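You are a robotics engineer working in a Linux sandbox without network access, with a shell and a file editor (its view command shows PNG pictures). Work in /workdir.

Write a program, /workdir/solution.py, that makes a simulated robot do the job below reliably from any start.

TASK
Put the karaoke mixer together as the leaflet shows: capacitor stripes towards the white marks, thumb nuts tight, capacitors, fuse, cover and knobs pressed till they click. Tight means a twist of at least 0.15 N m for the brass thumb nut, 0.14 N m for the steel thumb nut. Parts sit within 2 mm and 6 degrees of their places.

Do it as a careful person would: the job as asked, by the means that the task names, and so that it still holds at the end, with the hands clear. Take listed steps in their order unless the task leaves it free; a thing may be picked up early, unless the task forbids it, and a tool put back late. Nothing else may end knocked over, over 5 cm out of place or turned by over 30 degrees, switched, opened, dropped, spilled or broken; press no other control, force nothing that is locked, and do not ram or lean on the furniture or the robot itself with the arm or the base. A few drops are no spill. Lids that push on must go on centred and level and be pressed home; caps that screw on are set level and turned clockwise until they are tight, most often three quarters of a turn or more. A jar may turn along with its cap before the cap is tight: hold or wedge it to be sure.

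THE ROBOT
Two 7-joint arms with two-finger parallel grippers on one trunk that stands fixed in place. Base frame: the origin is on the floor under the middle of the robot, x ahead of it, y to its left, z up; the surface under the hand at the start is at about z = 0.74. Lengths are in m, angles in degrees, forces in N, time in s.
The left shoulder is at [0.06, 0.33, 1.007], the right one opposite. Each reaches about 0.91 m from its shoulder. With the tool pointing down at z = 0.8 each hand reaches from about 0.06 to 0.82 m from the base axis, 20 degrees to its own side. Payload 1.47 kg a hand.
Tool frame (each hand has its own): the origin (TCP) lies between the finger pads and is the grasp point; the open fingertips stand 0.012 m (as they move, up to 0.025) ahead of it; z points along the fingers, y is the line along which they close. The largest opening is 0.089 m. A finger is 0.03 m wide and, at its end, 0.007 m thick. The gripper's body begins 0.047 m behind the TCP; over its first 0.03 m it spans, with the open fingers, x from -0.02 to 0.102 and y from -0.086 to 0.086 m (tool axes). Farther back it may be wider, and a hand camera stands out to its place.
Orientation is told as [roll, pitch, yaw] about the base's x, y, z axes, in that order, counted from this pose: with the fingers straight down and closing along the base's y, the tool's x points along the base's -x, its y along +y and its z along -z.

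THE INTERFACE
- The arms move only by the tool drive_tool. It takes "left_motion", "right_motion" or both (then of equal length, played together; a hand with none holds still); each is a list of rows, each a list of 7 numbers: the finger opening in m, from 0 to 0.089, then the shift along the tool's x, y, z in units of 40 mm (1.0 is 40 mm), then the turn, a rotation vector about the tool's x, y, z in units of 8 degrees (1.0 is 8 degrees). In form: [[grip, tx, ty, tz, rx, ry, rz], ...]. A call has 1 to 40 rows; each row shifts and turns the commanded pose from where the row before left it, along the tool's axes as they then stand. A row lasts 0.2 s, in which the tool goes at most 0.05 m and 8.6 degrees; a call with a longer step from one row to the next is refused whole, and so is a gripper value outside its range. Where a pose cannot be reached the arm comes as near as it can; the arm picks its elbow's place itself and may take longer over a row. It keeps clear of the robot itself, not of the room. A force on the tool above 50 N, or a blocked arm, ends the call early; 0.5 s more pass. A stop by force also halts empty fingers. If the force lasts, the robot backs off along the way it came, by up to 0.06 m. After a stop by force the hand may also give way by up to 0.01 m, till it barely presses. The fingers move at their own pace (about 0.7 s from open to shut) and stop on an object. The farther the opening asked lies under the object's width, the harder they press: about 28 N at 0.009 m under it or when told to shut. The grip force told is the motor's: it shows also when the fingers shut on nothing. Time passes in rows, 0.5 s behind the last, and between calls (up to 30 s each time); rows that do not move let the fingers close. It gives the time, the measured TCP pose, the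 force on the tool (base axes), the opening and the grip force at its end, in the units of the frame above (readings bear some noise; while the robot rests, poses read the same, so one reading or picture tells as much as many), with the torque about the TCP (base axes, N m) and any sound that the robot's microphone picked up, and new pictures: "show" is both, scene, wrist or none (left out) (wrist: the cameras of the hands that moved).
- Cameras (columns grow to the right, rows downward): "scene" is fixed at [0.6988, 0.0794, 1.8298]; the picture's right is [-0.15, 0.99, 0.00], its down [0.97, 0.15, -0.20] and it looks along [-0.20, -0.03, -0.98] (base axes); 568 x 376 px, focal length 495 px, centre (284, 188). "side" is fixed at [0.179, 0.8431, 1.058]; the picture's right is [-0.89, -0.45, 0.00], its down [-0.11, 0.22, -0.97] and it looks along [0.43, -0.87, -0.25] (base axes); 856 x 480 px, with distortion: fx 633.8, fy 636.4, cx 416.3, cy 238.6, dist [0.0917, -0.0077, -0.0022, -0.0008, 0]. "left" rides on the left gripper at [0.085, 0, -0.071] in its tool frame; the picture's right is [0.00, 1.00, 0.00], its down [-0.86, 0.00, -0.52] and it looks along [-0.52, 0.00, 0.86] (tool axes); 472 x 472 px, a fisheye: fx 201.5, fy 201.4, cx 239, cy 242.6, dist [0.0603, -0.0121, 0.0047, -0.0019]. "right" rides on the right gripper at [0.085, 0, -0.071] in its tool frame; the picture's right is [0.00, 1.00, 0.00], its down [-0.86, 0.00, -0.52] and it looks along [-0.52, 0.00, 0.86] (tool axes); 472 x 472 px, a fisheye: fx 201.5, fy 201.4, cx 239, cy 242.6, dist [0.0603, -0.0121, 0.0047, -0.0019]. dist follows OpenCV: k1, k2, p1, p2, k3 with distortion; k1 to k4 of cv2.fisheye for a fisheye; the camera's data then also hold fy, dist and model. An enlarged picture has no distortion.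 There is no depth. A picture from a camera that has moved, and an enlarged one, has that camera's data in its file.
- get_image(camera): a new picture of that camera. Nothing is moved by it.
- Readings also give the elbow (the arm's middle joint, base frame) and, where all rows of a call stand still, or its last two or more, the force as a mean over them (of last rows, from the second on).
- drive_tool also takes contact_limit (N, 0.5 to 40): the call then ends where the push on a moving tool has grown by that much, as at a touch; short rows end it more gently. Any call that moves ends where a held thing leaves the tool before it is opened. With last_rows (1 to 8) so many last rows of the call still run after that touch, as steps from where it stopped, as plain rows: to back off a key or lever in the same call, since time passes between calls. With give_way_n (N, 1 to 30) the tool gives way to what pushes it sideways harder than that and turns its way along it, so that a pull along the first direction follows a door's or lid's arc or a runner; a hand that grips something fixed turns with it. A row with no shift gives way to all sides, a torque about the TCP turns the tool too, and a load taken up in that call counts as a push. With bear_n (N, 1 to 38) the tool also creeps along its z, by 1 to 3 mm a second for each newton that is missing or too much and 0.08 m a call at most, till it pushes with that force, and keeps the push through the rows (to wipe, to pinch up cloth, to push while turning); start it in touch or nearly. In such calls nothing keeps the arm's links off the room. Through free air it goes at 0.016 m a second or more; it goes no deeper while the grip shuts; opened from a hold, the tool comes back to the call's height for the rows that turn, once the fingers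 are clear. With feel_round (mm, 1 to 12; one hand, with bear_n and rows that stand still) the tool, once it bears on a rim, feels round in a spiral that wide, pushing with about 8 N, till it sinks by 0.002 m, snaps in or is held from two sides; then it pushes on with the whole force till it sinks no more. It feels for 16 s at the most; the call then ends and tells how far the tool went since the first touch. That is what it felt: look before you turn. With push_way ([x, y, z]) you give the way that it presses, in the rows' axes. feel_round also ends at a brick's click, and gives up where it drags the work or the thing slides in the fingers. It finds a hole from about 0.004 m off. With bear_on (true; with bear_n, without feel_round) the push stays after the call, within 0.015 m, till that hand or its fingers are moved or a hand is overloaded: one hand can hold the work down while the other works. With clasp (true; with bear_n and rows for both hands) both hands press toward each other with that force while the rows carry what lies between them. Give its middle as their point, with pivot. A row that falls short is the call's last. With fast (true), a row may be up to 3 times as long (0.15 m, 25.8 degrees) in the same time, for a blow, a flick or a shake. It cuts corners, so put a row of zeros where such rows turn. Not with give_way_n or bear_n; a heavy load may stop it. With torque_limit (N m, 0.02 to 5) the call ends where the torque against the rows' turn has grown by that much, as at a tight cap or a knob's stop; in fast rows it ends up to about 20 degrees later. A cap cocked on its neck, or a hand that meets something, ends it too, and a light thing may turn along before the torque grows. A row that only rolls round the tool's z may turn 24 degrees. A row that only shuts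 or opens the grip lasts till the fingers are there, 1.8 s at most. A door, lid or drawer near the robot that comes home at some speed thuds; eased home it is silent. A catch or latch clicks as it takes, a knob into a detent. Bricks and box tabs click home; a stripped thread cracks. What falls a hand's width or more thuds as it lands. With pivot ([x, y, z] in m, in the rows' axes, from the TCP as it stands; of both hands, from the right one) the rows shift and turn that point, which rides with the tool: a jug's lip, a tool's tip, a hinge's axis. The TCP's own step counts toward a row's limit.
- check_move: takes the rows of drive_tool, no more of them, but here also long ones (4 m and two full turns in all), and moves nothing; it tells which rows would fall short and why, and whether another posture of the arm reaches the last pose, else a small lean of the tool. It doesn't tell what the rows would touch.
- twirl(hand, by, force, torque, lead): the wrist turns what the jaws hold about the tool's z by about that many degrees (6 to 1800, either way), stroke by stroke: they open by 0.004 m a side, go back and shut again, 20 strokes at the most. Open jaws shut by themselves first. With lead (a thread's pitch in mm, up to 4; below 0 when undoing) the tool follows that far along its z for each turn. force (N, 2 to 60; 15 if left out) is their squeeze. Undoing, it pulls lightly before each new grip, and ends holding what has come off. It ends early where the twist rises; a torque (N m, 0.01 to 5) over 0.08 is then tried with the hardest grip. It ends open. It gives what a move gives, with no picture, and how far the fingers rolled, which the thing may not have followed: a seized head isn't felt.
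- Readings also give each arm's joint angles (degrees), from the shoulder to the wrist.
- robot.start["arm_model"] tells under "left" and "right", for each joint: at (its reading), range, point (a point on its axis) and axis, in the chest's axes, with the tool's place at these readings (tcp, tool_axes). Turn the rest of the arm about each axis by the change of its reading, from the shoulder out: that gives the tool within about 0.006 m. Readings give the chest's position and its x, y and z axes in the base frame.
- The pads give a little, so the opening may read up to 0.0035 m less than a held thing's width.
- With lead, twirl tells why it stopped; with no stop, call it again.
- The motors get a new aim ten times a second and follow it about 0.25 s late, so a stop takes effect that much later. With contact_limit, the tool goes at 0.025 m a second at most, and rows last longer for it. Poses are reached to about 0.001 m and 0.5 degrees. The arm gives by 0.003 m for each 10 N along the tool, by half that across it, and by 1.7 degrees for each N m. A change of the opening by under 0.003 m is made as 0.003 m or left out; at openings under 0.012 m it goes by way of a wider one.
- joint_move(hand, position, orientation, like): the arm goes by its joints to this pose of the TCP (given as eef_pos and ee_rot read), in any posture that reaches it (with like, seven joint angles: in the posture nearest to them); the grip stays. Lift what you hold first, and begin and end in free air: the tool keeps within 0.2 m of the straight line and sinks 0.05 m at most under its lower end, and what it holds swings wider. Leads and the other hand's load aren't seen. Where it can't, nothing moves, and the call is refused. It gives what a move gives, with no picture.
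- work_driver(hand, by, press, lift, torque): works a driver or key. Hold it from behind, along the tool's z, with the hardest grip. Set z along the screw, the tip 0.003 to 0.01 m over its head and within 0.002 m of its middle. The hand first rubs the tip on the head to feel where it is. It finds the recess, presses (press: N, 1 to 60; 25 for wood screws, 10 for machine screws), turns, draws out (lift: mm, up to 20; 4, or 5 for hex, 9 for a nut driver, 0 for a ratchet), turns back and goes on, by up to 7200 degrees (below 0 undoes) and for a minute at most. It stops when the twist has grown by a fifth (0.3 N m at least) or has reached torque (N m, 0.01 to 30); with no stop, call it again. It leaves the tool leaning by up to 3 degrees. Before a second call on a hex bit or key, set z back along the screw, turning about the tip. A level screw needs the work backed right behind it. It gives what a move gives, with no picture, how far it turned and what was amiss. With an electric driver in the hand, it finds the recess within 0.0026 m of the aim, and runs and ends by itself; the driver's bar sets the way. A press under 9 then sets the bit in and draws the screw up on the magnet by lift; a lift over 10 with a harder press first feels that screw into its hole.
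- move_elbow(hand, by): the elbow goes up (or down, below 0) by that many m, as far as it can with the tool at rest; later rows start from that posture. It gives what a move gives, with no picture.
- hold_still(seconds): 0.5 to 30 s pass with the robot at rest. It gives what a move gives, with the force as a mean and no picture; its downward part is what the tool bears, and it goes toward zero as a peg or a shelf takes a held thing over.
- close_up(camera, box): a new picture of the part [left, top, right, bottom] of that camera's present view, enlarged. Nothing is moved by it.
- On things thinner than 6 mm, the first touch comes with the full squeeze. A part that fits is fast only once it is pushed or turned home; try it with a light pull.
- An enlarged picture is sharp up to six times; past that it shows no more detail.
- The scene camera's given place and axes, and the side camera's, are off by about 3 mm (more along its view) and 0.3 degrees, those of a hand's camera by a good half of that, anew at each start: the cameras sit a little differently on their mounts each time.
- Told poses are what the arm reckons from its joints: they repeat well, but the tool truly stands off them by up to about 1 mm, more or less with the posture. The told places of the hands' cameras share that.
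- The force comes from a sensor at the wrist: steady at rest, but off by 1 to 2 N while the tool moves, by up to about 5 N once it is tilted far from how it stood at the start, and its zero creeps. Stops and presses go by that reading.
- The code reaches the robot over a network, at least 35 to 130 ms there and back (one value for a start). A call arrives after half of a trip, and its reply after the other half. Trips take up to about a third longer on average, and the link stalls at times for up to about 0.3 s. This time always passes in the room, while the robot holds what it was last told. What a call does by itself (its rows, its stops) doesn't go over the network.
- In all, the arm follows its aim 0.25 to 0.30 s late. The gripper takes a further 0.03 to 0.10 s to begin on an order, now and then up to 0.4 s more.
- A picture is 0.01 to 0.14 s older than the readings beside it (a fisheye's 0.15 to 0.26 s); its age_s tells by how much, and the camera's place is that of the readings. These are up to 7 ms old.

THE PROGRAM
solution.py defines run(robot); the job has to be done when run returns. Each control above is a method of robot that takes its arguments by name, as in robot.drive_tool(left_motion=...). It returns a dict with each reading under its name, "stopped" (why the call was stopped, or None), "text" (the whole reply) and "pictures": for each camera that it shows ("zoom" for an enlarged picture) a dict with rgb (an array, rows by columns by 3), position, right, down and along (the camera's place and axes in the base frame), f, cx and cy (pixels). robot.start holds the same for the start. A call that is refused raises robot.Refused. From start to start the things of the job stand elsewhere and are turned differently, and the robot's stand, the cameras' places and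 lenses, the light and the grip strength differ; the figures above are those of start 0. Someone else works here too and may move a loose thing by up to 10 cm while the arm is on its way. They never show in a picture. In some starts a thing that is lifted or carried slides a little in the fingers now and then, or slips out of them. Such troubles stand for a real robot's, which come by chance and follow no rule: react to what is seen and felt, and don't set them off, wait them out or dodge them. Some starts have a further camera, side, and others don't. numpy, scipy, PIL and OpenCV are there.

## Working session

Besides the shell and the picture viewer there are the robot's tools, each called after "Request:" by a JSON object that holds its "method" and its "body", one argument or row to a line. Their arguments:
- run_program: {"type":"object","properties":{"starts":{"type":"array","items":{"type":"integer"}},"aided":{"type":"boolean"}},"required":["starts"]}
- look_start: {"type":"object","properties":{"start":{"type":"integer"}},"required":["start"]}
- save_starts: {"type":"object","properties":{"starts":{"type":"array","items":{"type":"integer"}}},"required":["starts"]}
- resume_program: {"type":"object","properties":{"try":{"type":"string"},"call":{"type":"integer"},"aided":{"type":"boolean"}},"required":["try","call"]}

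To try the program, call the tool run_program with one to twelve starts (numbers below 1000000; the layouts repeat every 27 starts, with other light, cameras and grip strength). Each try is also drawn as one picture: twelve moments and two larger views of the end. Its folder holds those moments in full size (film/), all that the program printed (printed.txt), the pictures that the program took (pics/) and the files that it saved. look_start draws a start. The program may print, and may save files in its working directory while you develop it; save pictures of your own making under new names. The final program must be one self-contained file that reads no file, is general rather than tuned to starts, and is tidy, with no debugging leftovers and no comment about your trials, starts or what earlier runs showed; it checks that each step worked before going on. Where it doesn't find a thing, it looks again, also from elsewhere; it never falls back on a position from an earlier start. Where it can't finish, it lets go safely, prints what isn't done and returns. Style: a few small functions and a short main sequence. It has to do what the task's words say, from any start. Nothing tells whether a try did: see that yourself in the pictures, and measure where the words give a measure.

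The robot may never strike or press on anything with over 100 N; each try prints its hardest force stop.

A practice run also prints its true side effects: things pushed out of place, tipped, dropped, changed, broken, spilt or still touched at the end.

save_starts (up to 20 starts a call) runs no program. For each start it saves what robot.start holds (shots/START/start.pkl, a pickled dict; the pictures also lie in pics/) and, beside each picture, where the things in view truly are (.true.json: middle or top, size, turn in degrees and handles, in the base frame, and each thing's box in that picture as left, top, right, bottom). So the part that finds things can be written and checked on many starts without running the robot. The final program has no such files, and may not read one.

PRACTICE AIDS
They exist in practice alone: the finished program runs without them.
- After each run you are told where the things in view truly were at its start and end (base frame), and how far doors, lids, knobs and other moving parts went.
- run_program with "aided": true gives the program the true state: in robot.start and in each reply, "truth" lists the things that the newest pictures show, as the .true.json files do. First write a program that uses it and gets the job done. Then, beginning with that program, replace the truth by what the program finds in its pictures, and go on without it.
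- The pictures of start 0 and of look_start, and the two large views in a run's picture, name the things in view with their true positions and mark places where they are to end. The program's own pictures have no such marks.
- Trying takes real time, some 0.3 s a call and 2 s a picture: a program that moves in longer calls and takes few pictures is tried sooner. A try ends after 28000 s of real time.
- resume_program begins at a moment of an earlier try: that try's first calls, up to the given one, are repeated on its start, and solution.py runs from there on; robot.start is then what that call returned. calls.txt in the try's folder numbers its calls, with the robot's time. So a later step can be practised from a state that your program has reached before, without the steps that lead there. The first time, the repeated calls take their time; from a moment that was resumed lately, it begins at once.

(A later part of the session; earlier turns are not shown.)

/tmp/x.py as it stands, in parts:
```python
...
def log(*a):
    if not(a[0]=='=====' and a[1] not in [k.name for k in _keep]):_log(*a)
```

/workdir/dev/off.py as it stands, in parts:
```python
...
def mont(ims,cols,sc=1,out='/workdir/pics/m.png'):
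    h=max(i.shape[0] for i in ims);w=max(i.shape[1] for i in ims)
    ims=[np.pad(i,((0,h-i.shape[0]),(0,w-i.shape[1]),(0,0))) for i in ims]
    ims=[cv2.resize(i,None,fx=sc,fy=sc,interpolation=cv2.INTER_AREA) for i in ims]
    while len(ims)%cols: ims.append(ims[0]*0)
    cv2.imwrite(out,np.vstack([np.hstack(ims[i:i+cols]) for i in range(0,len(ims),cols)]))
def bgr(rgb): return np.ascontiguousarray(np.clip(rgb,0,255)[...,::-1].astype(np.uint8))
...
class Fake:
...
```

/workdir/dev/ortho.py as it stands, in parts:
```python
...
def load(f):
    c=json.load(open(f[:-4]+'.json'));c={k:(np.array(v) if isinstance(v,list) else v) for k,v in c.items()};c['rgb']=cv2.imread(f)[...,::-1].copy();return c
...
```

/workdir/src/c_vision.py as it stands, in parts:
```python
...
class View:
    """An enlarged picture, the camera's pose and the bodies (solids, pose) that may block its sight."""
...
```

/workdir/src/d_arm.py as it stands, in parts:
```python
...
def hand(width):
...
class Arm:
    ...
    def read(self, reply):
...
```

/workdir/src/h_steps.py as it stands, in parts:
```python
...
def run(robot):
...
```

Request:
{"method": "run_program", "body": {
  "starts": [121,122,123,124,125,126,128,130],
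  "aided": true
}}

```text
start 121: the program ran to its end; ended at 315 s after 203 calls; force stops 0; side effects: none; picture: runs/017_start121/film.png
truly, at the start (base frame, m): mixer chassis middle [0.541, 0.006, 0.764], turned -86.0 degrees; ring transformer middle [0.751, 0.29, 0.752], turned -71.0 degrees; clamp disc middle [0.554, 0.184, 0.743], turned -176.0 degrees; black heat sink middle [0.655, -0.376, 0.758], turned 125.0 degrees; brown tone board middle [0.506, 0.337, 0.754], turned -59.0 degrees; radio module middle [0.429, -0.053, 0.748], turned -10.0 degrees; blue face plate middle [0.66, 0.12, 0.753], turned -90.0 degrees; brass thumb nut middle [0.629, 0.308, 0.745], turned 0.0 degrees; blue capacitor middle [0.578, -0.148, 0.756], turned 67.0 degrees; blue capacitor middle [0.688, -0.427, 0.756], turned 115.0 degrees; red fuse middle [0.543, -0.314, 0.743], turned 133.0 degrees; steel thumb nut middle [0.495, 0.172, 0.745], turned 56.0 degrees; steel thumb nut middle [0.421, 0.13, 0.745], turned 71.0 degrees; black knob middle [0.509, -0.188, 0.748], turned 135.0 degrees; black knob middle [0.51, -0.24, 0.748], turned -26.0 degrees; black knob middle [0.605, -0.308, 0.748], turned 101.0 degrees
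truly, at the end (base frame, m): mixer chassis middle [0.537, 0.01, 0.764], turned -86.0 degrees; ring transformer middle [0.751, 0.29, 0.752], turned -71.0 degrees; clamp disc middle [0.554, 0.184, 0.743], turned -176.0 degrees; black heat sink middle [0.655, -0.376, 0.758], turned 125.0 degrees; brown tone board middle [0.504, 0.008, 0.771], turned -86.0 degrees; radio module middle [0.5, 0.07, 0.766], turned -86.0 degrees; blue face plate middle [0.505, 0.008, 0.761], turned -86.0 degrees; brass thumb nut middle [0.629, 0.308, 0.745], turned 0.0 degrees; blue capacitor middle [0.578, -0.148, 0.756], turned 67.0 degrees; blue capacitor middle [0.688, -0.427, 0.756], turned 115.0 degrees; red fuse middle [0.543, -0.314, 0.743], turned 133.0 degrees; steel thumb nut middle [0.495, 0.172, 0.745], turned 56.0 degrees; steel thumb nut middle [0.421, 0.13, 0.745], turned 71.0 degrees; black knob middle [0.503, 0.028, 0.783], turned 141.0 degrees; black knob middle [0.505, 0.0, 0.783], turned 56.0 degrees; black knob middle [0.507, -0.028, 0.783], turned -161.0 degrees

start 122: the program ran to its end; ended at 304 s after 179 calls; force stops 0; side effects: ma cover is still touched; picture: runs/017_start122/film.png
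truly, at the start (base frame, m): mixer chassis middle [0.595, -0.115, 0.764], turned 110.0 degrees; ring transformer middle [0.663, 0.057, 0.752], turned -93.0 degrees; clamp disc middle [0.655, 0.165, 0.743], turned -90.0 degrees; black heat sink middle [0.713, -0.454, 0.758], turned -180.0 degrees; brown tone board middle [0.538, 0.207, 0.754], turned -93.0 degrees; radio module middle [0.57, -0.412, 0.748], turned -68.0 degrees; blue face plate middle [0.748, 0.155, 0.753], turned -83.0 degrees; brass thumb nut middle [0.84, 0.231, 0.745], turned -151.0 degrees; blue capacitor middle [0.629, -0.383, 0.756], turned -86.0 degrees; blue capacitor middle [0.608, -0.322, 0.756], turned 71.0 degrees; red fuse middle [0.698, -0.513, 0.743], turned 145.0 degrees; steel thumb nut middle [0.904, 0.194, 0.745], turned 166.0 degrees; steel thumb nut middle [0.681, 0.306, 0.745], turned -34.0 degrees; black knob middle [0.646, -0.292, 0.748], turned 89.0 degrees; black knob middle [0.511, -0.395, 0.748], turned 12.0 degrees; black knob middle [0.746, -0.021, 0.748], turned -94.0 degrees
truly, at the end (base frame, m): mixer chassis middle [0.593, -0.117, 0.764], turned 112.0 degrees; ring transformer middle [0.663, 0.057, 0.752], turned -93.0 degrees; clamp disc middle [0.655, 0.165, 0.743], turned -90.0 degrees; black heat sink middle [0.532, -0.053, 0.769], turned -68.0 degrees; brown tone board middle [0.538, 0.207, 0.754], turned -93.0 degrees; radio module middle [0.57, -0.412, 0.748], turned -68.0 degrees; blue face plate middle [0.748, 0.155, 0.753], turned -83.0 degrees; brass thumb nut middle [0.84, 0.231, 0.745], turned -151.0 degrees; blue capacitor middle [0.572, -0.153, 0.767], turned 111.0 degrees; blue capacitor middle [0.56, -0.121, 0.767], turned 112.0 degrees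; red fuse middle [0.552, -0.073, 0.757], turned -167.0 degrees; steel thumb nut middle [0.904, 0.194, 0.745], turned 166.0 degrees; steel thumb nut middle [0.681, 0.306, 0.745], turned -34.0 degrees; black knob middle [0.646, -0.292, 0.748], turned 89.0 degrees; black knob middle [0.511, -0.395, 0.748], turned 12.0 degrees; black knob middle [0.746, -0.021, 0.748], turned -94.0 degrees

start 123: the program ran to its end; ended at 316 s after 207 calls; force stops 0; side effects: none; picture: runs/017_start123/film.png
truly, at the start (base frame, m): mixer chassis middle [0.575, 0.03, 0.764], turned -90.0 degrees; ring transformer middle [0.707, 0.454, 0.752], turned 112.0 degrees; clamp disc middle [0.79, 0.42, 0.743], turned 68.0 degrees; black heat sink middle [0.626, -0.293, 0.758], turned 167.0 degrees; brown tone board middle [0.503, 0.307, 0.754], turned -89.0 degrees; radio module middle [0.51, -0.179, 0.748], turned 179.0 degrees; blue face plate middle [0.701, 0.202, 0.753], turned -88.0 degrees; brass thumb nut middle [0.625, 0.312, 0.745], turned -39.0 degrees; blue capacitor middle [0.595, -0.199, 0.756], turned 21.0 degrees; blue capacitor middle [0.502, -0.124, 0.756], turned 52.0 degrees; red fuse middle [0.475, -0.354, 0.743], turned 100.0 degrees; steel thumb nut middle [0.482, 0.144, 0.745], turned -94.0 degrees; steel thumb nut middle [0.602, 0.247, 0.745], turned 114.0 degrees; black knob middle [0.637, -0.36, 0.748], turned -152.0 degrees; black knob middle [0.471, -0.021, 0.748], turned 37.0 degrees; black knob middle [0.575, -0.158, 0.748], turned -130.0 degrees
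truly, at the end (base frame, m): mixer chassis middle [0.574, 0.028, 0.764], turned -90.0 degrees; ring transformer middle [0.707, 0.454, 0.752], turned 112.0 degrees; clamp disc middle [0.79, 0.42, 0.743], turned 68.0 degrees; black heat sink middle [0.626, -0.293, 0.758], turned 167.0 degrees; brown tone board middle [0.542, 0.027, 0.771], turned -90.0 degrees; radio module middle [0.541, 0.09, 0.766], turned -90.0 degrees; blue face plate middle [0.542, 0.027, 0.761], turned -90.0 degrees; brass thumb nut middle [0.625, 0.312, 0.745], turned -39.0 degrees; blue capacitor middle [0.595, -0.199, 0.756], turned 21.0 degrees; blue capacitor middle [0.502, -0.124, 0.756], turned 52.0 degrees; red fuse middle [0.475, -0.354, 0.743], turned 100.0 degrees; steel thumb nut middle [0.482, 0.144, 0.745], turned -94.0 degrees; steel thumb nut middle [0.602, 0.247, 0.745], turned 114.0 degrees; black knob middle [0.542, 0.019, 0.783], turned -118.0 degrees; black knob middle [0.542, 0.047, 0.783], turned 72.0 degrees; black knob middle [0.542, -0.009, 0.783], turned -128.0 degrees

start 124: the program ran to its end; ended at 281 s after 176 calls; force stops 0; side effects: ma cover is still touched; picture: runs/017_start124/film.png
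truly, at the start (base frame, m): mixer chassis middle [0.569, -0.117, 0.764], turned -90.0 degrees; ring transformer middle [0.617, 0.168, 0.752], turned 56.0 degrees; clamp disc middle [0.717, 0.179, 0.743], turned -9.0 degrees; black heat sink middle [0.549, -0.307, 0.758], turned 83.0 degrees; brown tone board middle [0.519, 0.182, 0.754], turned -89.0 degrees; radio module middle [0.568, -0.395, 0.748], turned -96.0 degrees; blue face plate middle [0.71, 0.02, 0.753], turned -90.0 degrees; brass thumb nut middle [0.611, 0.256, 0.745], turned -83.0 degrees; blue capacitor middle [0.584, 0.073, 0.756], turned -128.0 degrees; blue capacitor middle [0.476, -0.16, 0.756], turned 11.0 degrees; red fuse middle [0.579, -0.262, 0.743], turned 10.0 degrees; steel thumb nut middle [0.651, 0.091, 0.745], turned 117.0 degrees; steel thumb nut middle [0.609, 0.033, 0.745], turned -172.0 degrees; black knob middle [0.565, -0.459, 0.748], turned -138.0 degrees; black knob middle [0.468, -0.199, 0.748], turned -51.0 degrees; black knob middle [0.728, -0.411, 0.748], turned 104.0 degrees
truly, at the end (base frame, m): mixer chassis middle [0.569, -0.117, 0.764], turned -90.0 degrees; ring transformer middle [0.617, 0.168, 0.752], turned 56.0 degrees; clamp disc middle [0.717, 0.179, 0.743], turned -9.0 degrees; black heat sink middle [0.603, -0.199, 0.769], turned -89.0 degrees; brown tone board middle [0.519, 0.182, 0.754], turned -89.0 degrees; radio module middle [0.568, -0.395, 0.748], turned -96.0 degrees; blue face plate middle [0.71, 0.02, 0.753], turned -90.0 degrees; brass thumb nut middle [0.611, 0.256, 0.745], turned -83.0 degrees; blue capacitor middle [0.602, -0.091, 0.767], turned -89.0 degrees; blue capacitor middle [0.602, -0.125, 0.767], turned -91.0 degrees;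 red fuse middle [0.605, -0.175, 0.761], turned -90.0 degrees; steel thumb nut middle [0.651, 0.091, 0.745], turned 117.0 degrees; steel thumb nut middle [0.609, 0.033, 0.745], turned -172.0 degrees; black knob middle [0.565, -0.459, 0.748], turned -138.0 degrees; black knob middle [0.468, -0.199, 0.748], turned -51.0 degrees; black knob middle [0.728, -0.411, 0.748], turned 104.0 degrees

start 125: the program ran to its end; ended at 376 s after 235 calls; force stops 0; side effects: none; picture: runs/017_start125/film.png
truly, at the start (base frame, m): mixer chassis middle [0.525, -0.07, 0.764], turned -90.0 degrees; ring transformer middle [0.569, 0.102, 0.752], turned -135.0 degrees; clamp disc middle [0.415, 0.044, 0.743], turned 146.0 degrees; black heat sink middle [0.65, -0.403, 0.758], turned 96.0 degrees; brown tone board middle [0.445, 0.23, 0.754], turned -87.0 degrees; radio module middle [0.558, -0.412, 0.748], turned 117.0 degrees; blue face plate middle [0.66, 0.07, 0.753], turned -90.0 degrees; brass thumb nut middle [0.522, 0.186, 0.745], turned 155.0 degrees; blue capacitor middle [0.525, -0.255, 0.756], turned 109.0 degrees; blue capacitor middle [0.595, -0.251, 0.756], turned -25.0 degrees; red fuse middle [0.717, -0.367, 0.743], turned 141.0 degrees; steel thumb nut middle [0.56, 0.307, 0.745], turned -136.0 degrees; steel thumb nut middle [0.631, 0.262, 0.745], turned 65.0 degrees; black knob middle [0.578, -0.315, 0.748], turned 145.0 degrees; black knob middle [0.431, -0.437, 0.748], turned -3.0 degrees; black knob middle [0.418, -0.204, 0.748], turned -163.0 degrees
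truly, at the end (base frame, m): mixer chassis middle [0.517, -0.072, 0.764], turned -91.0 degrees; ring transformer middle [0.569, 0.102, 0.752], turned -135.0 degrees; clamp disc middle [0.415, 0.044, 0.743], turned 146.0 degrees; black heat sink middle [0.65, -0.403, 0.758], turned 96.0 degrees; brown tone board middle [0.485, -0.071, 0.771], turned -91.0 degrees; radio module middle [0.486, -0.009, 0.766], turned -91.0 degrees; blue face plate middle [0.484, -0.071, 0.761], turned -91.0 degrees; brass thumb nut middle [0.522, 0.186, 0.745], turned 155.0 degrees; blue capacitor middle [0.525, -0.255, 0.756], turned 109.0 degrees; blue capacitor middle [0.595, -0.251, 0.756], turned -25.0 degrees; red fuse middle [0.717, -0.367, 0.743], turned 141.0 degrees; steel thumb nut middle [0.56, 0.307, 0.745], turned -136.0 degrees; steel thumb nut middle [0.631, 0.262, 0.745], turned 65.0 degrees; black knob middle [0.484, -0.107, 0.783], turned 148.0 degrees; black knob middle [0.484, -0.079, 0.783], turned 54.0 degrees; black knob middle [0.485, -0.051, 0.783], turned -102.0 degrees

start 126: the program ran to its end; ended at 308 s after 177 calls; force stops 0; side effects: ma cover is still touched; picture: runs/017_start126/film.png
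truly, at the start (base frame, m): mixer chassis middle [0.592, -0.038, 0.764], turned -90.0 degrees; ring transformer middle [0.543, 0.163, 0.752], turned -158.0 degrees; clamp disc middle [0.705, 0.347, 0.743], turned -97.0 degrees; black heat sink middle [0.516, -0.248, 0.758], turned 101.0 degrees; brown tone board middle [0.537, 0.337, 0.754], turned 81.0 degrees; radio module middle [0.581, -0.332, 0.748], turned -178.0 degrees; blue face plate middle [0.71, 0.07, 0.753], turned -90.0 degrees; brass thumb nut middle [0.684, 0.272, 0.745], turned 95.0 degrees; blue capacitor middle [0.689, -0.417, 0.756], turned 83.0 degrees; blue capacitor middle [0.516, -0.435, 0.756], turned -74.0 degrees; red fuse middle [0.846, -0.312, 0.743], turned 54.0 degrees; steel thumb nut middle [0.476, 0.183, 0.745], turned -92.0 degrees; steel thumb nut middle [0.474, 0.097, 0.745], turned 38.0 degrees; black knob middle [0.49, -0.062, 0.748], turned -55.0 degrees; black knob middle [0.652, -0.413, 0.748], turned -103.0 degrees; black knob middle [0.64, -0.196, 0.748], turned 65.0 degrees
truly, at the end (base frame, m): mixer chassis middle [0.591, -0.04, 0.764], turned -90.0 degrees; ring transformer middle [0.543, 0.163, 0.752], turned -158.0 degrees; clamp disc middle [0.705, 0.347, 0.743], turned -97.0 degrees; black heat sink middle [0.624, -0.122, 0.769], turned 91.0 degrees; brown tone board middle [0.537, 0.337, 0.754], turned 81.0 degrees; radio module middle [0.581, -0.332, 0.748], turned -178.0 degrees; blue face plate middle [0.71, 0.07, 0.753], turned -90.0 degrees; brass thumb nut middle [0.684, 0.272, 0.745], turned 95.0 degrees; blue capacitor middle [0.624, -0.014, 0.767], turned -89.0 degrees; blue capacitor middle [0.624, -0.048, 0.767], turned -88.0 degrees; red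 fuse middle [0.627, -0.096, 0.755], turned 90.0 degrees; steel thumb nut middle [0.476, 0.183, 0.745], turned -92.0 degrees; steel thumb nut middle [0.474, 0.097, 0.745], turned 38.0 degrees; black knob middle [0.49, -0.062, 0.748], turned -55.0 degrees; black knob middle [0.652, -0.413, 0.748], turned -103.0 degrees; black knob middle [0.64, -0.196, 0.748], turned 65.0 degrees

start 128: the program ran to its end; ended at 306 s after 191 calls; force stops 0; side effects: ma sink is still touched; ma cover is still touched; picture: runs/017_start128/film.png
truly, at the start (base frame, m): mixer chassis middle [0.525, -0.02, 0.764], turned -90.0 degrees; ring transformer middle [0.622, 0.463, 0.752], turned 49.0 degrees; clamp disc middle [0.742, 0.244, 0.743], turned -126.0 degrees; black heat sink middle [0.775, -0.305, 0.758], turned -79.0 degrees; brown tone board middle [0.484, 0.332, 0.754], turned -68.0 degrees; radio module middle [0.542, -0.292, 0.748], turned 90.0 degrees; blue face plate middle [0.663, 0.137, 0.753], turned -95.0 degrees; brass thumb nut middle [0.625, 0.329, 0.745], turned -25.0 degrees; blue capacitor middle [0.42, 0.021, 0.756], turned 154.0 degrees; blue capacitor middle [0.662, -0.374, 0.756], turned 16.0 degrees; red fuse middle [0.662, -0.313, 0.743], turned 3.0 degrees; steel thumb nut middle [0.684, 0.325, 0.745], turned -109.0 degrees; steel thumb nut middle [0.492, 0.139, 0.745], turned -166.0 degrees; black knob middle [0.532, -0.384, 0.748], turned -38.0 degrees; black knob middle [0.598, -0.333, 0.748], turned -91.0 degrees; black knob middle [0.43, -0.186, 0.748], turned 137.0 degrees
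truly, at the end (base frame, m): mixer chassis middle [0.525, -0.02, 0.764], turned -90.0 degrees; ring transformer middle [0.622, 0.463, 0.752], turned 49.0 degrees; clamp disc middle [0.742, 0.244, 0.743], turned -126.0 degrees; black heat sink middle [0.557, -0.102, 0.769], turned -89.0 degrees; brown tone board middle [0.484, 0.332, 0.754], turned -68.0 degrees; radio module middle [0.542, -0.292, 0.748], turned 90.0 degrees; blue face plate middle [0.663, 0.137, 0.753], turned -95.0 degrees; brass thumb nut middle [0.625, 0.329, 0.745], turned -25.0 degrees; blue capacitor middle [0.558, -0.028, 0.767], turned -91.0 degrees; blue capacitor middle [0.558, 0.006, 0.767], turned -93.0 degrees; red fuse middle [0.559, -0.061, 0.764], turned 90.0 degrees; steel thumb nut middle [0.684, 0.325, 0.745], turned -109.0 degrees; steel thumb nut middle [0.492, 0.139, 0.745], turned -166.0 degrees; black knob middle [0.532, -0.384, 0.748], turned -38.0 degrees; black knob middle [0.598, -0.333, 0.748], turned -91.0 degrees; black knob middle [0.43, -0.186, 0.748], turned 137.0 degrees

start 130: the program ran to its end; ended at 575 s after 421 calls; force stops 0; side effects: none; picture: runs/017_start130/film.png
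truly, at the start (base frame, m): mixer chassis middle [0.683, 0.048, 0.764], turned -90.0 degrees; ring transformer middle [0.872, 0.343, 0.752], turned 147.0 degrees; clamp disc middle [0.566, 0.125, 0.743], turned 16.0 degrees; black heat sink middle [0.854, -0.346, 0.758], turned 104.0 degrees; brown tone board middle [0.621, 0.294, 0.754], turned -90.0 degrees; radio module middle [0.716, -0.188, 0.748], turned 7.0 degrees; blue face plate middle [0.81, 0.145, 0.753], turned -91.0 degrees; brass thumb nut middle [0.678, 0.468, 0.745], turned 136.0 degrees; blue capacitor middle [0.661, -0.23, 0.756], turned 115.0 degrees; blue capacitor middle [0.586, -0.313, 0.756], turned 90.0 degrees; red fuse middle [0.566, 0.061, 0.743], turned -80.0 degrees; steel thumb nut middle [0.767, 0.36, 0.745], turned -57.0 degrees; steel thumb nut middle [0.555, 0.338, 0.745], turned 154.0 degrees; black knob middle [0.573, -0.045, 0.748], turned -62.0 degrees; black knob middle [0.75, -0.108, 0.748], turned -180.0 degrees; black knob middle [0.763, -0.355, 0.748], turned 40.0 degrees
truly, at the end (base frame, m): mixer chassis middle [0.683, 0.048, 0.764], turned -90.0 degrees; ring transformer middle [0.872, 0.343, 0.752], turned 147.0 degrees; clamp disc middle [0.566, 0.125, 0.743], turned 16.0 degrees; black heat sink middle [0.854, -0.346, 0.758], turned 104.0 degrees; brown tone board middle [0.621, 0.294, 0.754], turned -90.0 degrees; radio module middle [0.716, -0.188, 0.748], turned 7.0 degrees; blue face plate middle [0.81, 0.145, 0.753], turned -91.0 degrees; brass thumb nut middle [0.678, 0.468, 0.745], turned 136.0 degrees; blue capacitor middle [0.716, 0.074, 0.767], turned -88.0 degrees; blue capacitor middle [0.716, 0.04, 0.767], turned -87.0 degrees; red fuse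 middle [0.717, -0.008, 0.761], turned -112.0 degrees; steel thumb nut middle [0.767, 0.36, 0.745], turned -57.0 degrees; steel thumb nut middle [0.555, 0.338, 0.745], turned 154.0 degrees; black knob middle [0.573, -0.045, 0.748], turned -62.0 degrees; black knob middle [0.75, -0.108, 0.748], turned -180.0 degrees; black knob middle [0.763, -0.355, 0.748], turned 40.0 degrees
```

```bash
cd /workdir; cat > dev/sec.sh <<'E'
# sec.sh run "section" [filter-out]
for d in /workdir/runs/$1; do echo "## ${d##*start}"; awk -v k="===== $2" '/=====/{p=index($0,k)} p' $d/log.txt | grep -v "${3:-@@@}" | sed 's/  */ /g; s/\[ /[/g; s/ \]/]/g; s/-0\. /0 /g; s/\. / /g; s/\.\]/]/g; s/^\[\([0-9]*\) [0-9]*\]/\1/' | cut -c1-150; done
E
grep -h "SETBACK\|Error\|Refused\|missing \['" runs/017*/log.txt | cut -c1-150 | sed 's/^\[[0-9 ]*\]//' | sort | uniq -c;  sh dev/sec.sh '017_start12[2468]' fuse "mixer\|=====\|bore\|eased"; sh dev/sec.sh '017_start124' cover "^ \|=====" | head -12
```

```text
      5  SETBACK no fuse is to be seen
      1  SETBACK the black knob is not where it was seen
      1  SETBACK the fingers did not close on it
      4  SETBACK the mixer is not where it was seen
      1  SETBACK the right hand did not get to its place
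      1  missing ['clamp disc'] 
      1  missing ['steel thumb nut'] 
## 122
92 plan right 39.2 [695 -35 742.8] yaw 145 -120 lean [-4.5 -6.6] 28
95 inspect fuse 0.89 [0 -0.7 -0] -1.0
95 plan right 38.3 [695 -35 742.8] yaw 144 -120 lean [-4.7 -6.5] 28
97 at pick [0.2 -0.3 1]
98 gripped 19.4 19
100 > move_elbow right hand out of reach, approached as far as the arm can: row 1
100 elbow [0.5, 41.6, -20.3, 85.8, 14.3, 47.6, 12.6] [292 -346 1192.9]
102 lowered [0.3 0.5 3.8]
104 plan right 7.8 direct yaw -120 -70 lean [55.4 -32] 28
107 inspect fuse 0.89 [0.9 2.9 -0] 0.4
107 plan right 6.9 direct yaw -120 -70 lean [55.7 -31.6] 28
109 at pick [-0.8 -0.2 -0.1]
110 gripped 18.6 19
112 > move_elbow right hand out of reach, approached as far as the arm can: row 1
112 elbow [-0.8, 40.1, 18.8, 102.6, 103.2, 34.3, -142.5] [287.2 -315.9 1198.8]
116 in hand [-1.4 0 0] [0 0 -0] 0.53 18.6
118 lowered [0.6 0.4 6.2]
120 pushed False [0.7 0.3 6]
126 CHECK fuse [0 0.1 0.6] [0 0 -0.2] 0.17
127 > move_elbow right hand out of reach, approached as far as the arm can: row 1
127 elbow [56.7, 31.3, -22.7, 100.7, -15.2, 58.5, -65.3] [183 -180.1 1231.9]
129 lowered [0.7 0 -2.4]
131 top press False -12.500013689281673
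136 CHECK fuse [0 -0.1 0.3] [0 0 -0.3] 0.26
## 124
96 plan right 45.4 [590 105 742.8] yaw -170 -30 lean [-2.5 14.8] 28
99 inspect fuse 0.86 [-1.2 0.1 -0] 0.1
99 plan right 45.9 [590 105 742.8] yaw -170 -30 lean [-3.7 21.7] 28
101 at pick [0.1 0.3 1.3]
102 gripped 18.7 19
105 lowered [0.5 0.7 3.9]
107 plan right 15.3 direct yaw 150 90 lean [-28 -48.5] 28
110 inspect fuse 0.91 [1.7 0.7 -0] -0.4
110 plan right 14.3 direct yaw 150 90 lean [-28.3 -48.3] 28
112 at pick [-0.8 0.3 0.3]
113 gripped 18.7 19
118 in hand [-1.5 0 -0] [0 0 0] 0.72 18.7
120 lowered [0.6 0.4 6.5]
122 pushed False [1 0.6 6.4]
128 CHECK fuse [0 0 0.2] [0 0 0.2] 0.22
130 lowered [-0.4 0.2 -1.5]
132 top press False -12.699861365929905
137 CHECK fuse [0 -0.1 0.5] [0 0 -0.1] 0.25
## 126
92 plan right 58.9 [590 -210 742.8] yaw -125 90 lean [48.9 -34.7] 28
93 > move_elbow right hand out of reach, approached as far as the arm can: row 1
93 elbow [40.2, 40.9, -18.3, 82.7, 14.3, 58.6, 107.9] [245.9 -194 1196]
96 inspect fuse 0.9 [0 -1.3 -0] -0.6
96 plan right 54.2 [590 -210 742.8] yaw -126 90 lean [45.3 -32.9] 28
98 at pick [-0.4 0.5 -0.5]
99 gripped 18.8 19
102 lowered [0.3 0 3.7]
104 plan right 15.7 direct yaw -90 90 lean [56 -0] 28
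105 > move_elbow right hand out of reach, approached as far as the arm can: row 1
105 elbow [49.0, 49.4, -25.0, 84.4, -29.6, 81.0, 130.5] [242.9 -152.9 1162]
108 inspect fuse 0.86 [-0.1 0.6 -0] 0.4
108 plan right 14.5 direct yaw -90 90 lean [56 0.4] 28
110 at pick [-0.5 0.4 -0.3]
111 gripped 18.8 19
113 > move_elbow right hand out of reach, approached as far as the arm can: row 1
113 elbow [-19.1, 34.4, 11.2, 106.0, 54.7, 66.9, -135.0] [259.9 -389.1 1219.9]
117 in hand [-1.5 0 -0] [0 0 0] 0.68 18.8
119 lowered [1.2 0.3 7.2]
121 pushed False [1.2 0.2 6.2]
127 CHECK fuse [0 0.1 -0.9] [0 0 -0.3] 0.16
129 lowered [0.1 0.2 -2.3]
131 top press False -9.100161256673118
136 CHECK fuse [0 -0.1 0.7] [0 0 -0.1] 0.26
## 128
99 plan right 36.5 [450 245 742.8] yaw -177 120 lean [-0.4 8] 28
102 inspect fuse 0.88 [-0.1 -1.2 0] 0.7
102 plan right 35.6 [450 245 742.8] yaw -177 120 lean [-0.5 8] 28
104 at pick [-0.3 -0.5 0.7]
105 gripped 18.9 19
108 lowered [0.5 -0.2 4]
110 plan right 8.3 direct yaw -60 90 lean [55.4 32] 28
113 inspect fuse 0.85 [0.2 -0.8 -0] -0.5
113 plan right 7.3 direct yaw -60 90 lean [55.7 31.6] 28
115 at pick [-0.8 0.9 0.4]
116 gripped 18.9 19
118 > move_elbow right hand out of reach, approached as far as the arm can: row 1
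118 elbow [25.9, 53.0, 16.5, 81.4, 63.6, 59.7, -125.2] [291.1 -201 1143]
122 in hand [-1.7 0 0] [0 0 -0] 0.53 18.9
124 lowered [0.6 -0.6 6.8]
126 pushed False [1.3 -0.3 3.9]
132 CHECK fuse [0 0.1 0.7] [0 0 -0.1] 0.41
134 lowered [0 0.9 5.2]
135 > drive_tool heard: snap
136 top press True 0.29984413016597955
141 CHECK fuse [0 -0.4 0.6] [0.1 0 0.7] 0.53
## 124
156 plan right 7.1 direct yaw -90 -90 lean [0 -8] 67
160 inspect cover 0.69 [0.7 -1 0] -0.1
160 plan right 7.1 direct yaw -90 -90 lean [0 -8] 79
162 at pick [-0.2 0 0.2]
163 gripped 59.8 58
169 in hand [0.6 -2.4 -1.2] [4.7 0.2 -0.3] 0.67 59.5
174 SETBACK the mixer is not where it was seen
Traceback (most recent call last):
<run_path>.Setback: the mixer is not where it was seen

During handling of the above exception, another exception occurred:
```

```bash
cd /workdir && cat >> dev/off.py <<'E'
import functools,os
RR=functools.cache(recs)
def state(run,n):
    d=glob.glob(f'/workdir/runs/{run}*')[0];fs=[f for f in sorted(glob.glob(d+'/state*.pkl'))];fs=[f for f in fs if int(f[-8:-4])<=n] or fs[:1]
    return pickle.load(open(fs[-1],'rb'))
def arm_at(run,n,name=None):
    R=RR(run);name=name or R[n][1]['camera'];a=Arm(Fake(R),name)
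    a.read([r for _,_,r in R[:n+1] if name+'_eef_pos' in r][-1]);a.correction=state(run,n)[2][name=='right'];return a
def view_at(run,n):
    a=arm_at(run,n);return View(RR(run)[n][2]['pictures']['zoom'],a.correction,[(hand(a.width),a.pose)])
def pic(run,n):
    im=bgr(RR(run)[n][2]['pictures']['zoom']['rgb']);cv2.putText(im,f'{run[-3:]}:{n}',(2,16),0,.6,(0,255,255),1);return im
E
cat > dev/pics.py <<'E'
exec(open('/workdir/dev/off.py').read())
ims=[pic(f'{sys.argv[1]}_start{a.split(":")[0]}',int(n)) for a in sys.argv[4:] for n in a.split(':')[1].split(',')]
mont(ims,int(sys.argv[2]),float(sys.argv[3]))
E
python3 dev/pics.py 017 4 0.8 122:107,115,125 124:117,127 126:116 128:121,131
```

```text
(no output)
```

View /workdir/pics/m.png

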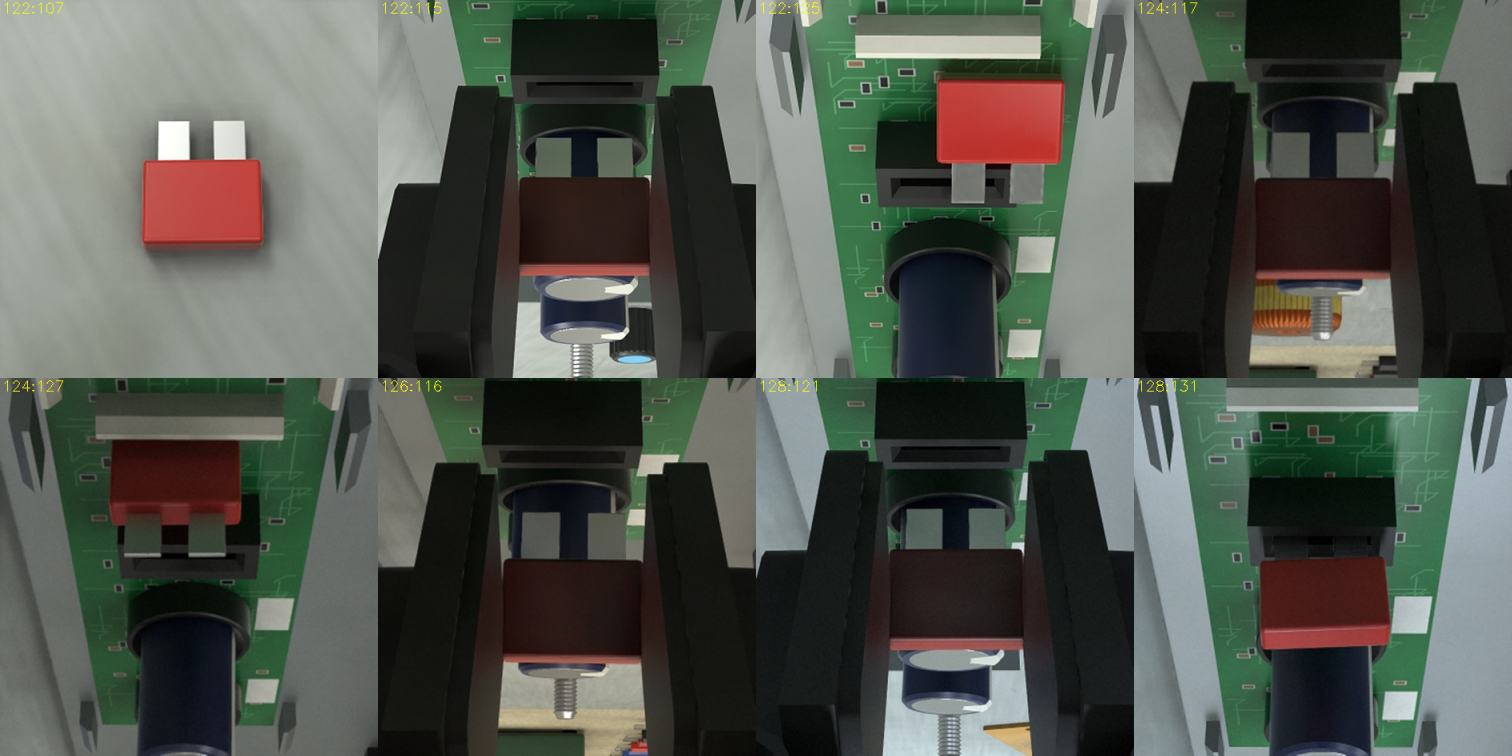

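```bash
cd /workdir && sh dev/sec.sh '017_start12[2468]' fuse | grep "mixer\|bore\|eased\|##" | cut -c1-90; sh dev/sec.sh '017_start121' "" "mixer\|plan\|elbow\|eased\|at pick\|inspect" | head -64; sh dev/sec.sh '017_start12[35]' "face" "mixer\|elbow\|eased\|at pick"; grep -h -B3 "did not close\|did not get" runs/017*/log.txt | cut -c1-200
```

```text
## 122
116 mixer 0.62 [0.7 -1 0] -0.0 [-0.1 0.4 0.4]
119 bore [543.7 -65.8 791.3] [-4.4, -2.5, 12.5]
120 eased [543.6 -66.1 791.8] [0.7, -0.5, 1.2]
126 mixer 0.63 [-0.4 0.7 -0] -0.1 [0.2 -0.4 -0.4]
130 bore [551.9 -87.2 784.9] [-12.8, -6.8, 31.0]
131 eased [550.9 -87.4 785.1] [0.3, -0.2, 0.5]
136 mixer 0.62 [0 0.2 -0] 0.1 [0 -0.1 -0.3]
## 124
118 mixer 0.59 [-0.4 -0.6 -0] -0.1 [0 0.6 -0.6]
121 bore [603.3 -183.5 787.3] [-5.5, -2.1, 12.1]
122 eased [603.3 -182.9 787.8] [-0.3, -0.3, 1.2]
128 mixer 0.59 [0.1 0.8 -0] 0.1 [0 0.6 -0.6]
131 bore [603.4 -156 784.8] [-14.8, -3.2, 31.8]
132 eased [602.1 -158 784.9] [0.1, 0.2, 0.7]
137 mixer 0.62 [0.4 0 -0] -0.0 [0 0.1 -0.2]
## 126
117 mixer 0.57 [-0.1 0.3 0] -0.1 [0 -0.3 0.3]
120 bore [626.5 -103.1 787.5] [-4.3, -1.7, 12.8]
121 eased [625.9 -102.9 788.5] [1.8, 1.5, 1.5]
127 mixer 0.59 [0.3 0.4 0] 0.0 [0 -0.1 0]
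130 bore [626.1 -76.4 787.6] [-14.8, -5.7, 32.0]
131 eased [624.5 -77.4 788.5] [0.0, -0.6, 2.1]
136 mixer 0.59 [0 -0.9 0] -0.1 [0 0 -0]
## 128
122 mixer 0.65 [-0.7 0.4 -0] 0.0 [0.1 -0.2 0.4]
125 bore [558.6 -84.5 788.1] [-2.3, -1.8, 11.8]
126 eased [558.4 -84.3 788.8] [1.8, 0.2, 3.0]
132 mixer 0.61 [-0.1 0.4 -0] 0.0 [0 0.3 -0.2]
135 bore [559.1 -58.9 797.2] [-13.8, -5.8, 31.7]
136 eased [557.4 -60.1 797.9] [0.8, -0.4, 0.7]
141 mixer 0.57 [-0.1 -0.7 -0] -0.0 [0 0.1 -0.3]
## 121
47 ===== tone board 
54 gripped 16.1 16
60 in hand [0.2 0.4 -0.3] [0 -0.1 0.2] 0.64 16.1
62 lowered [0.5 0 -0.3]
69 CHECK tone board [-0.1 0.3 -0] [0 0 -0.2] 0.77
69 ===== radio module 
75 gripped 23.9 24
80 in hand [0.4 0 -0] [0 0 0] 0.42 23.9
82 lowered [0.9 0.5 3.2]
83 > drive_tool the left tool went since the first touch: [-0.0055, 0.0022, 0.0002]
83 bore [499.5 67.2 789.5] [3.5, -8.3, 7.5]
84 felt [-6.5 6.2 -0.6]
85 lowered [0 0 -0.7]
92 CHECK radio module [-0.1 -0.6 2.4] [0.2 -0.1 -0.3] 0.57
92 ===== face plate 
99 gripped 60.3 58
105 in hand [-0.1 3.7 -1.1] [-11.2 0 -0.1] 0.84 60.3
107 lowered [0.4 -0.6 0.2]
114 CHECK face plate [0.2 0.8 -0.7] [-0.3 -0.1 -0.2] 0.78
114 ===== silver knob 
122 gripped 24.7 25
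127 in hand [-1.4 0 -0] [0 0 -0] 0.49 24.7
129 lowered [0.2 0.4 8.8]
130 > drive_tool heard: snap
130 bore [510.2 -58.3 799.7] [-10.8, -5.9, 25.6]
131 pushed True [0.4 0.5 -2.5]
137 CHECK silver knob [0 -0.2 1.1] [0 0 0] 0.7
137 ===== black knob 
143 gripped 16.9 17
148 in hand [-0.8 0 -0] [0 0 -0] 0.52 16.9
150 lowered [0.2 0.2 8.1]
151 > drive_tool heard: snap
151 bore [503.8 30 799.4] [-11.3, -7.5, 26.7]
152 pushed True [-0.3 1.1 -3.8]
158 CHECK black knob [0.1 0 1.2] [0 0 0] 0.83
158 ===== black knob 
164 gripped 16.9 17
169 in hand [-0.8 0 -0] [0 0 -0] 0.52 16.9
171 lowered [0.5 -0.5 1.5]
172 > drive_tool heard: snap
172 bore [505.3 0.3 799.4] [-12.3, -8.3, 26.4]
173 pushed True [0 0.5 -3.9]
179 CHECK black knob [0.1 -0.1 1.4] [0 0 -0] 0.81
179 ===== black knob 
185 gripped 16.4 17
190 in hand [-1.5 0 -0] [0 0 -0] 0.5 16.4
192 lowered [-0.1 0.4 7.8]
193 > drive_tool heard: snap
193 bore [506.9 -25.3 799.3] [-11.1, -6.9, 26.5]
194 pushed True [-0.5 -0.1 -3.8]
200 CHECK black knob [0 0.1 1] [0 0 -0] 0.8
203 END 0
## 123
94 ===== face plate 
94 plan left 4.2 direct yaw 92 90 lean [0 0] 89
100 inspect face plate 0.84 [-0.5 -1.8 0] -0.0
100 plan left 3.3 direct yaw 92 90 lean [0 -0] 89
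103 gripped 58.1 58
109 in hand [0.4 -0.5 -0.3] [-0.2 0.2 0.1] 0.82 58.1
111 lowered [0.5 -0.4 0.3]
118 CHECK face plate [0.1 0.3 0] [-0.1 0.1 -0] 0.8
## 125
95 ===== face plate 
95 plan left 12.5 direct yaw 90 90 lean [0 -12] 79
101 inspect face plate 0.88 [-1.3 2.1 0] -0.1
101 plan left 10.6 direct yaw 90 90 lean [0 -12] 67
104 gripped 60.3 58
110 in hand [-0.3 3.5 -0.2] [-11.6 0.2 0.2] 0.84 60.3
112 lowered [-0.1 -0.4 12.4]
113 > drive_tool the left tool went since the first touch: [-0.0073, 0.0003, 0.0003]
113 bore [482.3 -70.9 781] [0.1, 3.4, 6.1]
114 felt [-7.6 0 0.5]
115 lowered [-0.1 0 0.4]
122 CHECK face plate [0 -0.1 0.9] [0 0.1 0.2] 0.48
    arm.move(*min(routes, key=lambda poses: (terrain.clash(poses, points) + arm.strain(poses) / 10 + 0.5).sum())[1:], goal)
    ~~~~~~~~^^^^^^^^^^^^^^^^^^^^^^^^^^^^^^^^^^^^^^^^^^^^^^^^^^^^^^^^^^^^^^^^^^^^^^^^^^^^^^^^^^^^^^^^^^^^^^^^^^^^^^^^^^^^^^^
  File "solution.py", line 651, in move
    raise Setback(f"the {self.name} hand did not get to its place")
<run_path>.Setback: the right hand did not get to its place
--
    arm.move(*min(routes, key=lambda poses: (terrain.clash(poses, points) + arm.strain(poses) / 10 + 0.5).sum())[1:], goal)
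    ~~~~~~~~^^^^^^^^^^^^^^^^^^^^^^^^^^^^^^^^^^^^^^^^^^^^^^^^^^^^^^^^^^^^^^^^^^^^^^^^^^^^^^^^^^^^^^^^^^^^^^^^^^^^^^^^^^^^^^^
  File "solution.py", line 651, in move
    raise Setback(f"the {self.name} hand did not get to its place")
<run_path>.Setback: the right hand did not get to its place
--
[179 304] plan right 6.4 direct yaw 165 -91 lean [1.  3.9] 26
[181 307] at pick [ 0.7 -0.2  0.5]
[182 308] gripped 6.4 17
[182 308] SETBACK the fingers did not close on it
--
    arm.move(*min(routes, key=lambda poses: (terrain.clash(poses, points) + arm.strain(poses) / 10 + 0.5).sum())[1:], goal)
    ~~~~~~~~^^^^^^^^^^^^^^^^^^^^^^^^^^^^^^^^^^^^^^^^^^^^^^^^^^^^^^^^^^^^^^^^^^^^^^^^^^^^^^^^^^^^^^^^^^^^^^^^^^^^^^^^^^^^^^^
  File "solution.py", line 651, in move
    raise Setback(f"the {self.name} hand did not get to its place")
<run_path>.Setback: the right hand did not get to its place
--
    arm.move(*min(routes, key=lambda poses: (terrain.clash(poses, points) + arm.strain(poses) / 10 + 0.5).sum())[1:], goal)
    ~~~~~~~~^^^^^^^^^^^^^^^^^^^^^^^^^^^^^^^^^^^^^^^^^^^^^^^^^^^^^^^^^^^^^^^^^^^^^^^^^^^^^^^^^^^^^^^^^^^^^^^^^^^^^^^^^^^^^^^
  File "solution.py", line 651, in move
    raise Setback(f"the {self.name} hand did not get to its place")
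<run_path>.Setback: the right hand did not get to its place
--
[142 284] elbow [28.0, 56.4, -18.7, 60.2, 50.1, 64.3, 85.4] [ 308.1 -217.  1128.1]
[143 286]    > drive_tool right hand out of reach, approached as far as the arm can: row 8 (row 8: the arm is stretched; short by 0.018 
[144 287]    > drive_tool right hand out of reach, approached as far as the arm can: row 1 (row 1: the arm is stretched; short by 0.018 
[144 287] SETBACK the right hand did not get to its place
```

```bash
cd /workdir && python3 dev/pics.py 017 4 0.7 124:167,168,169 122:172
```

```text
(no output)
```

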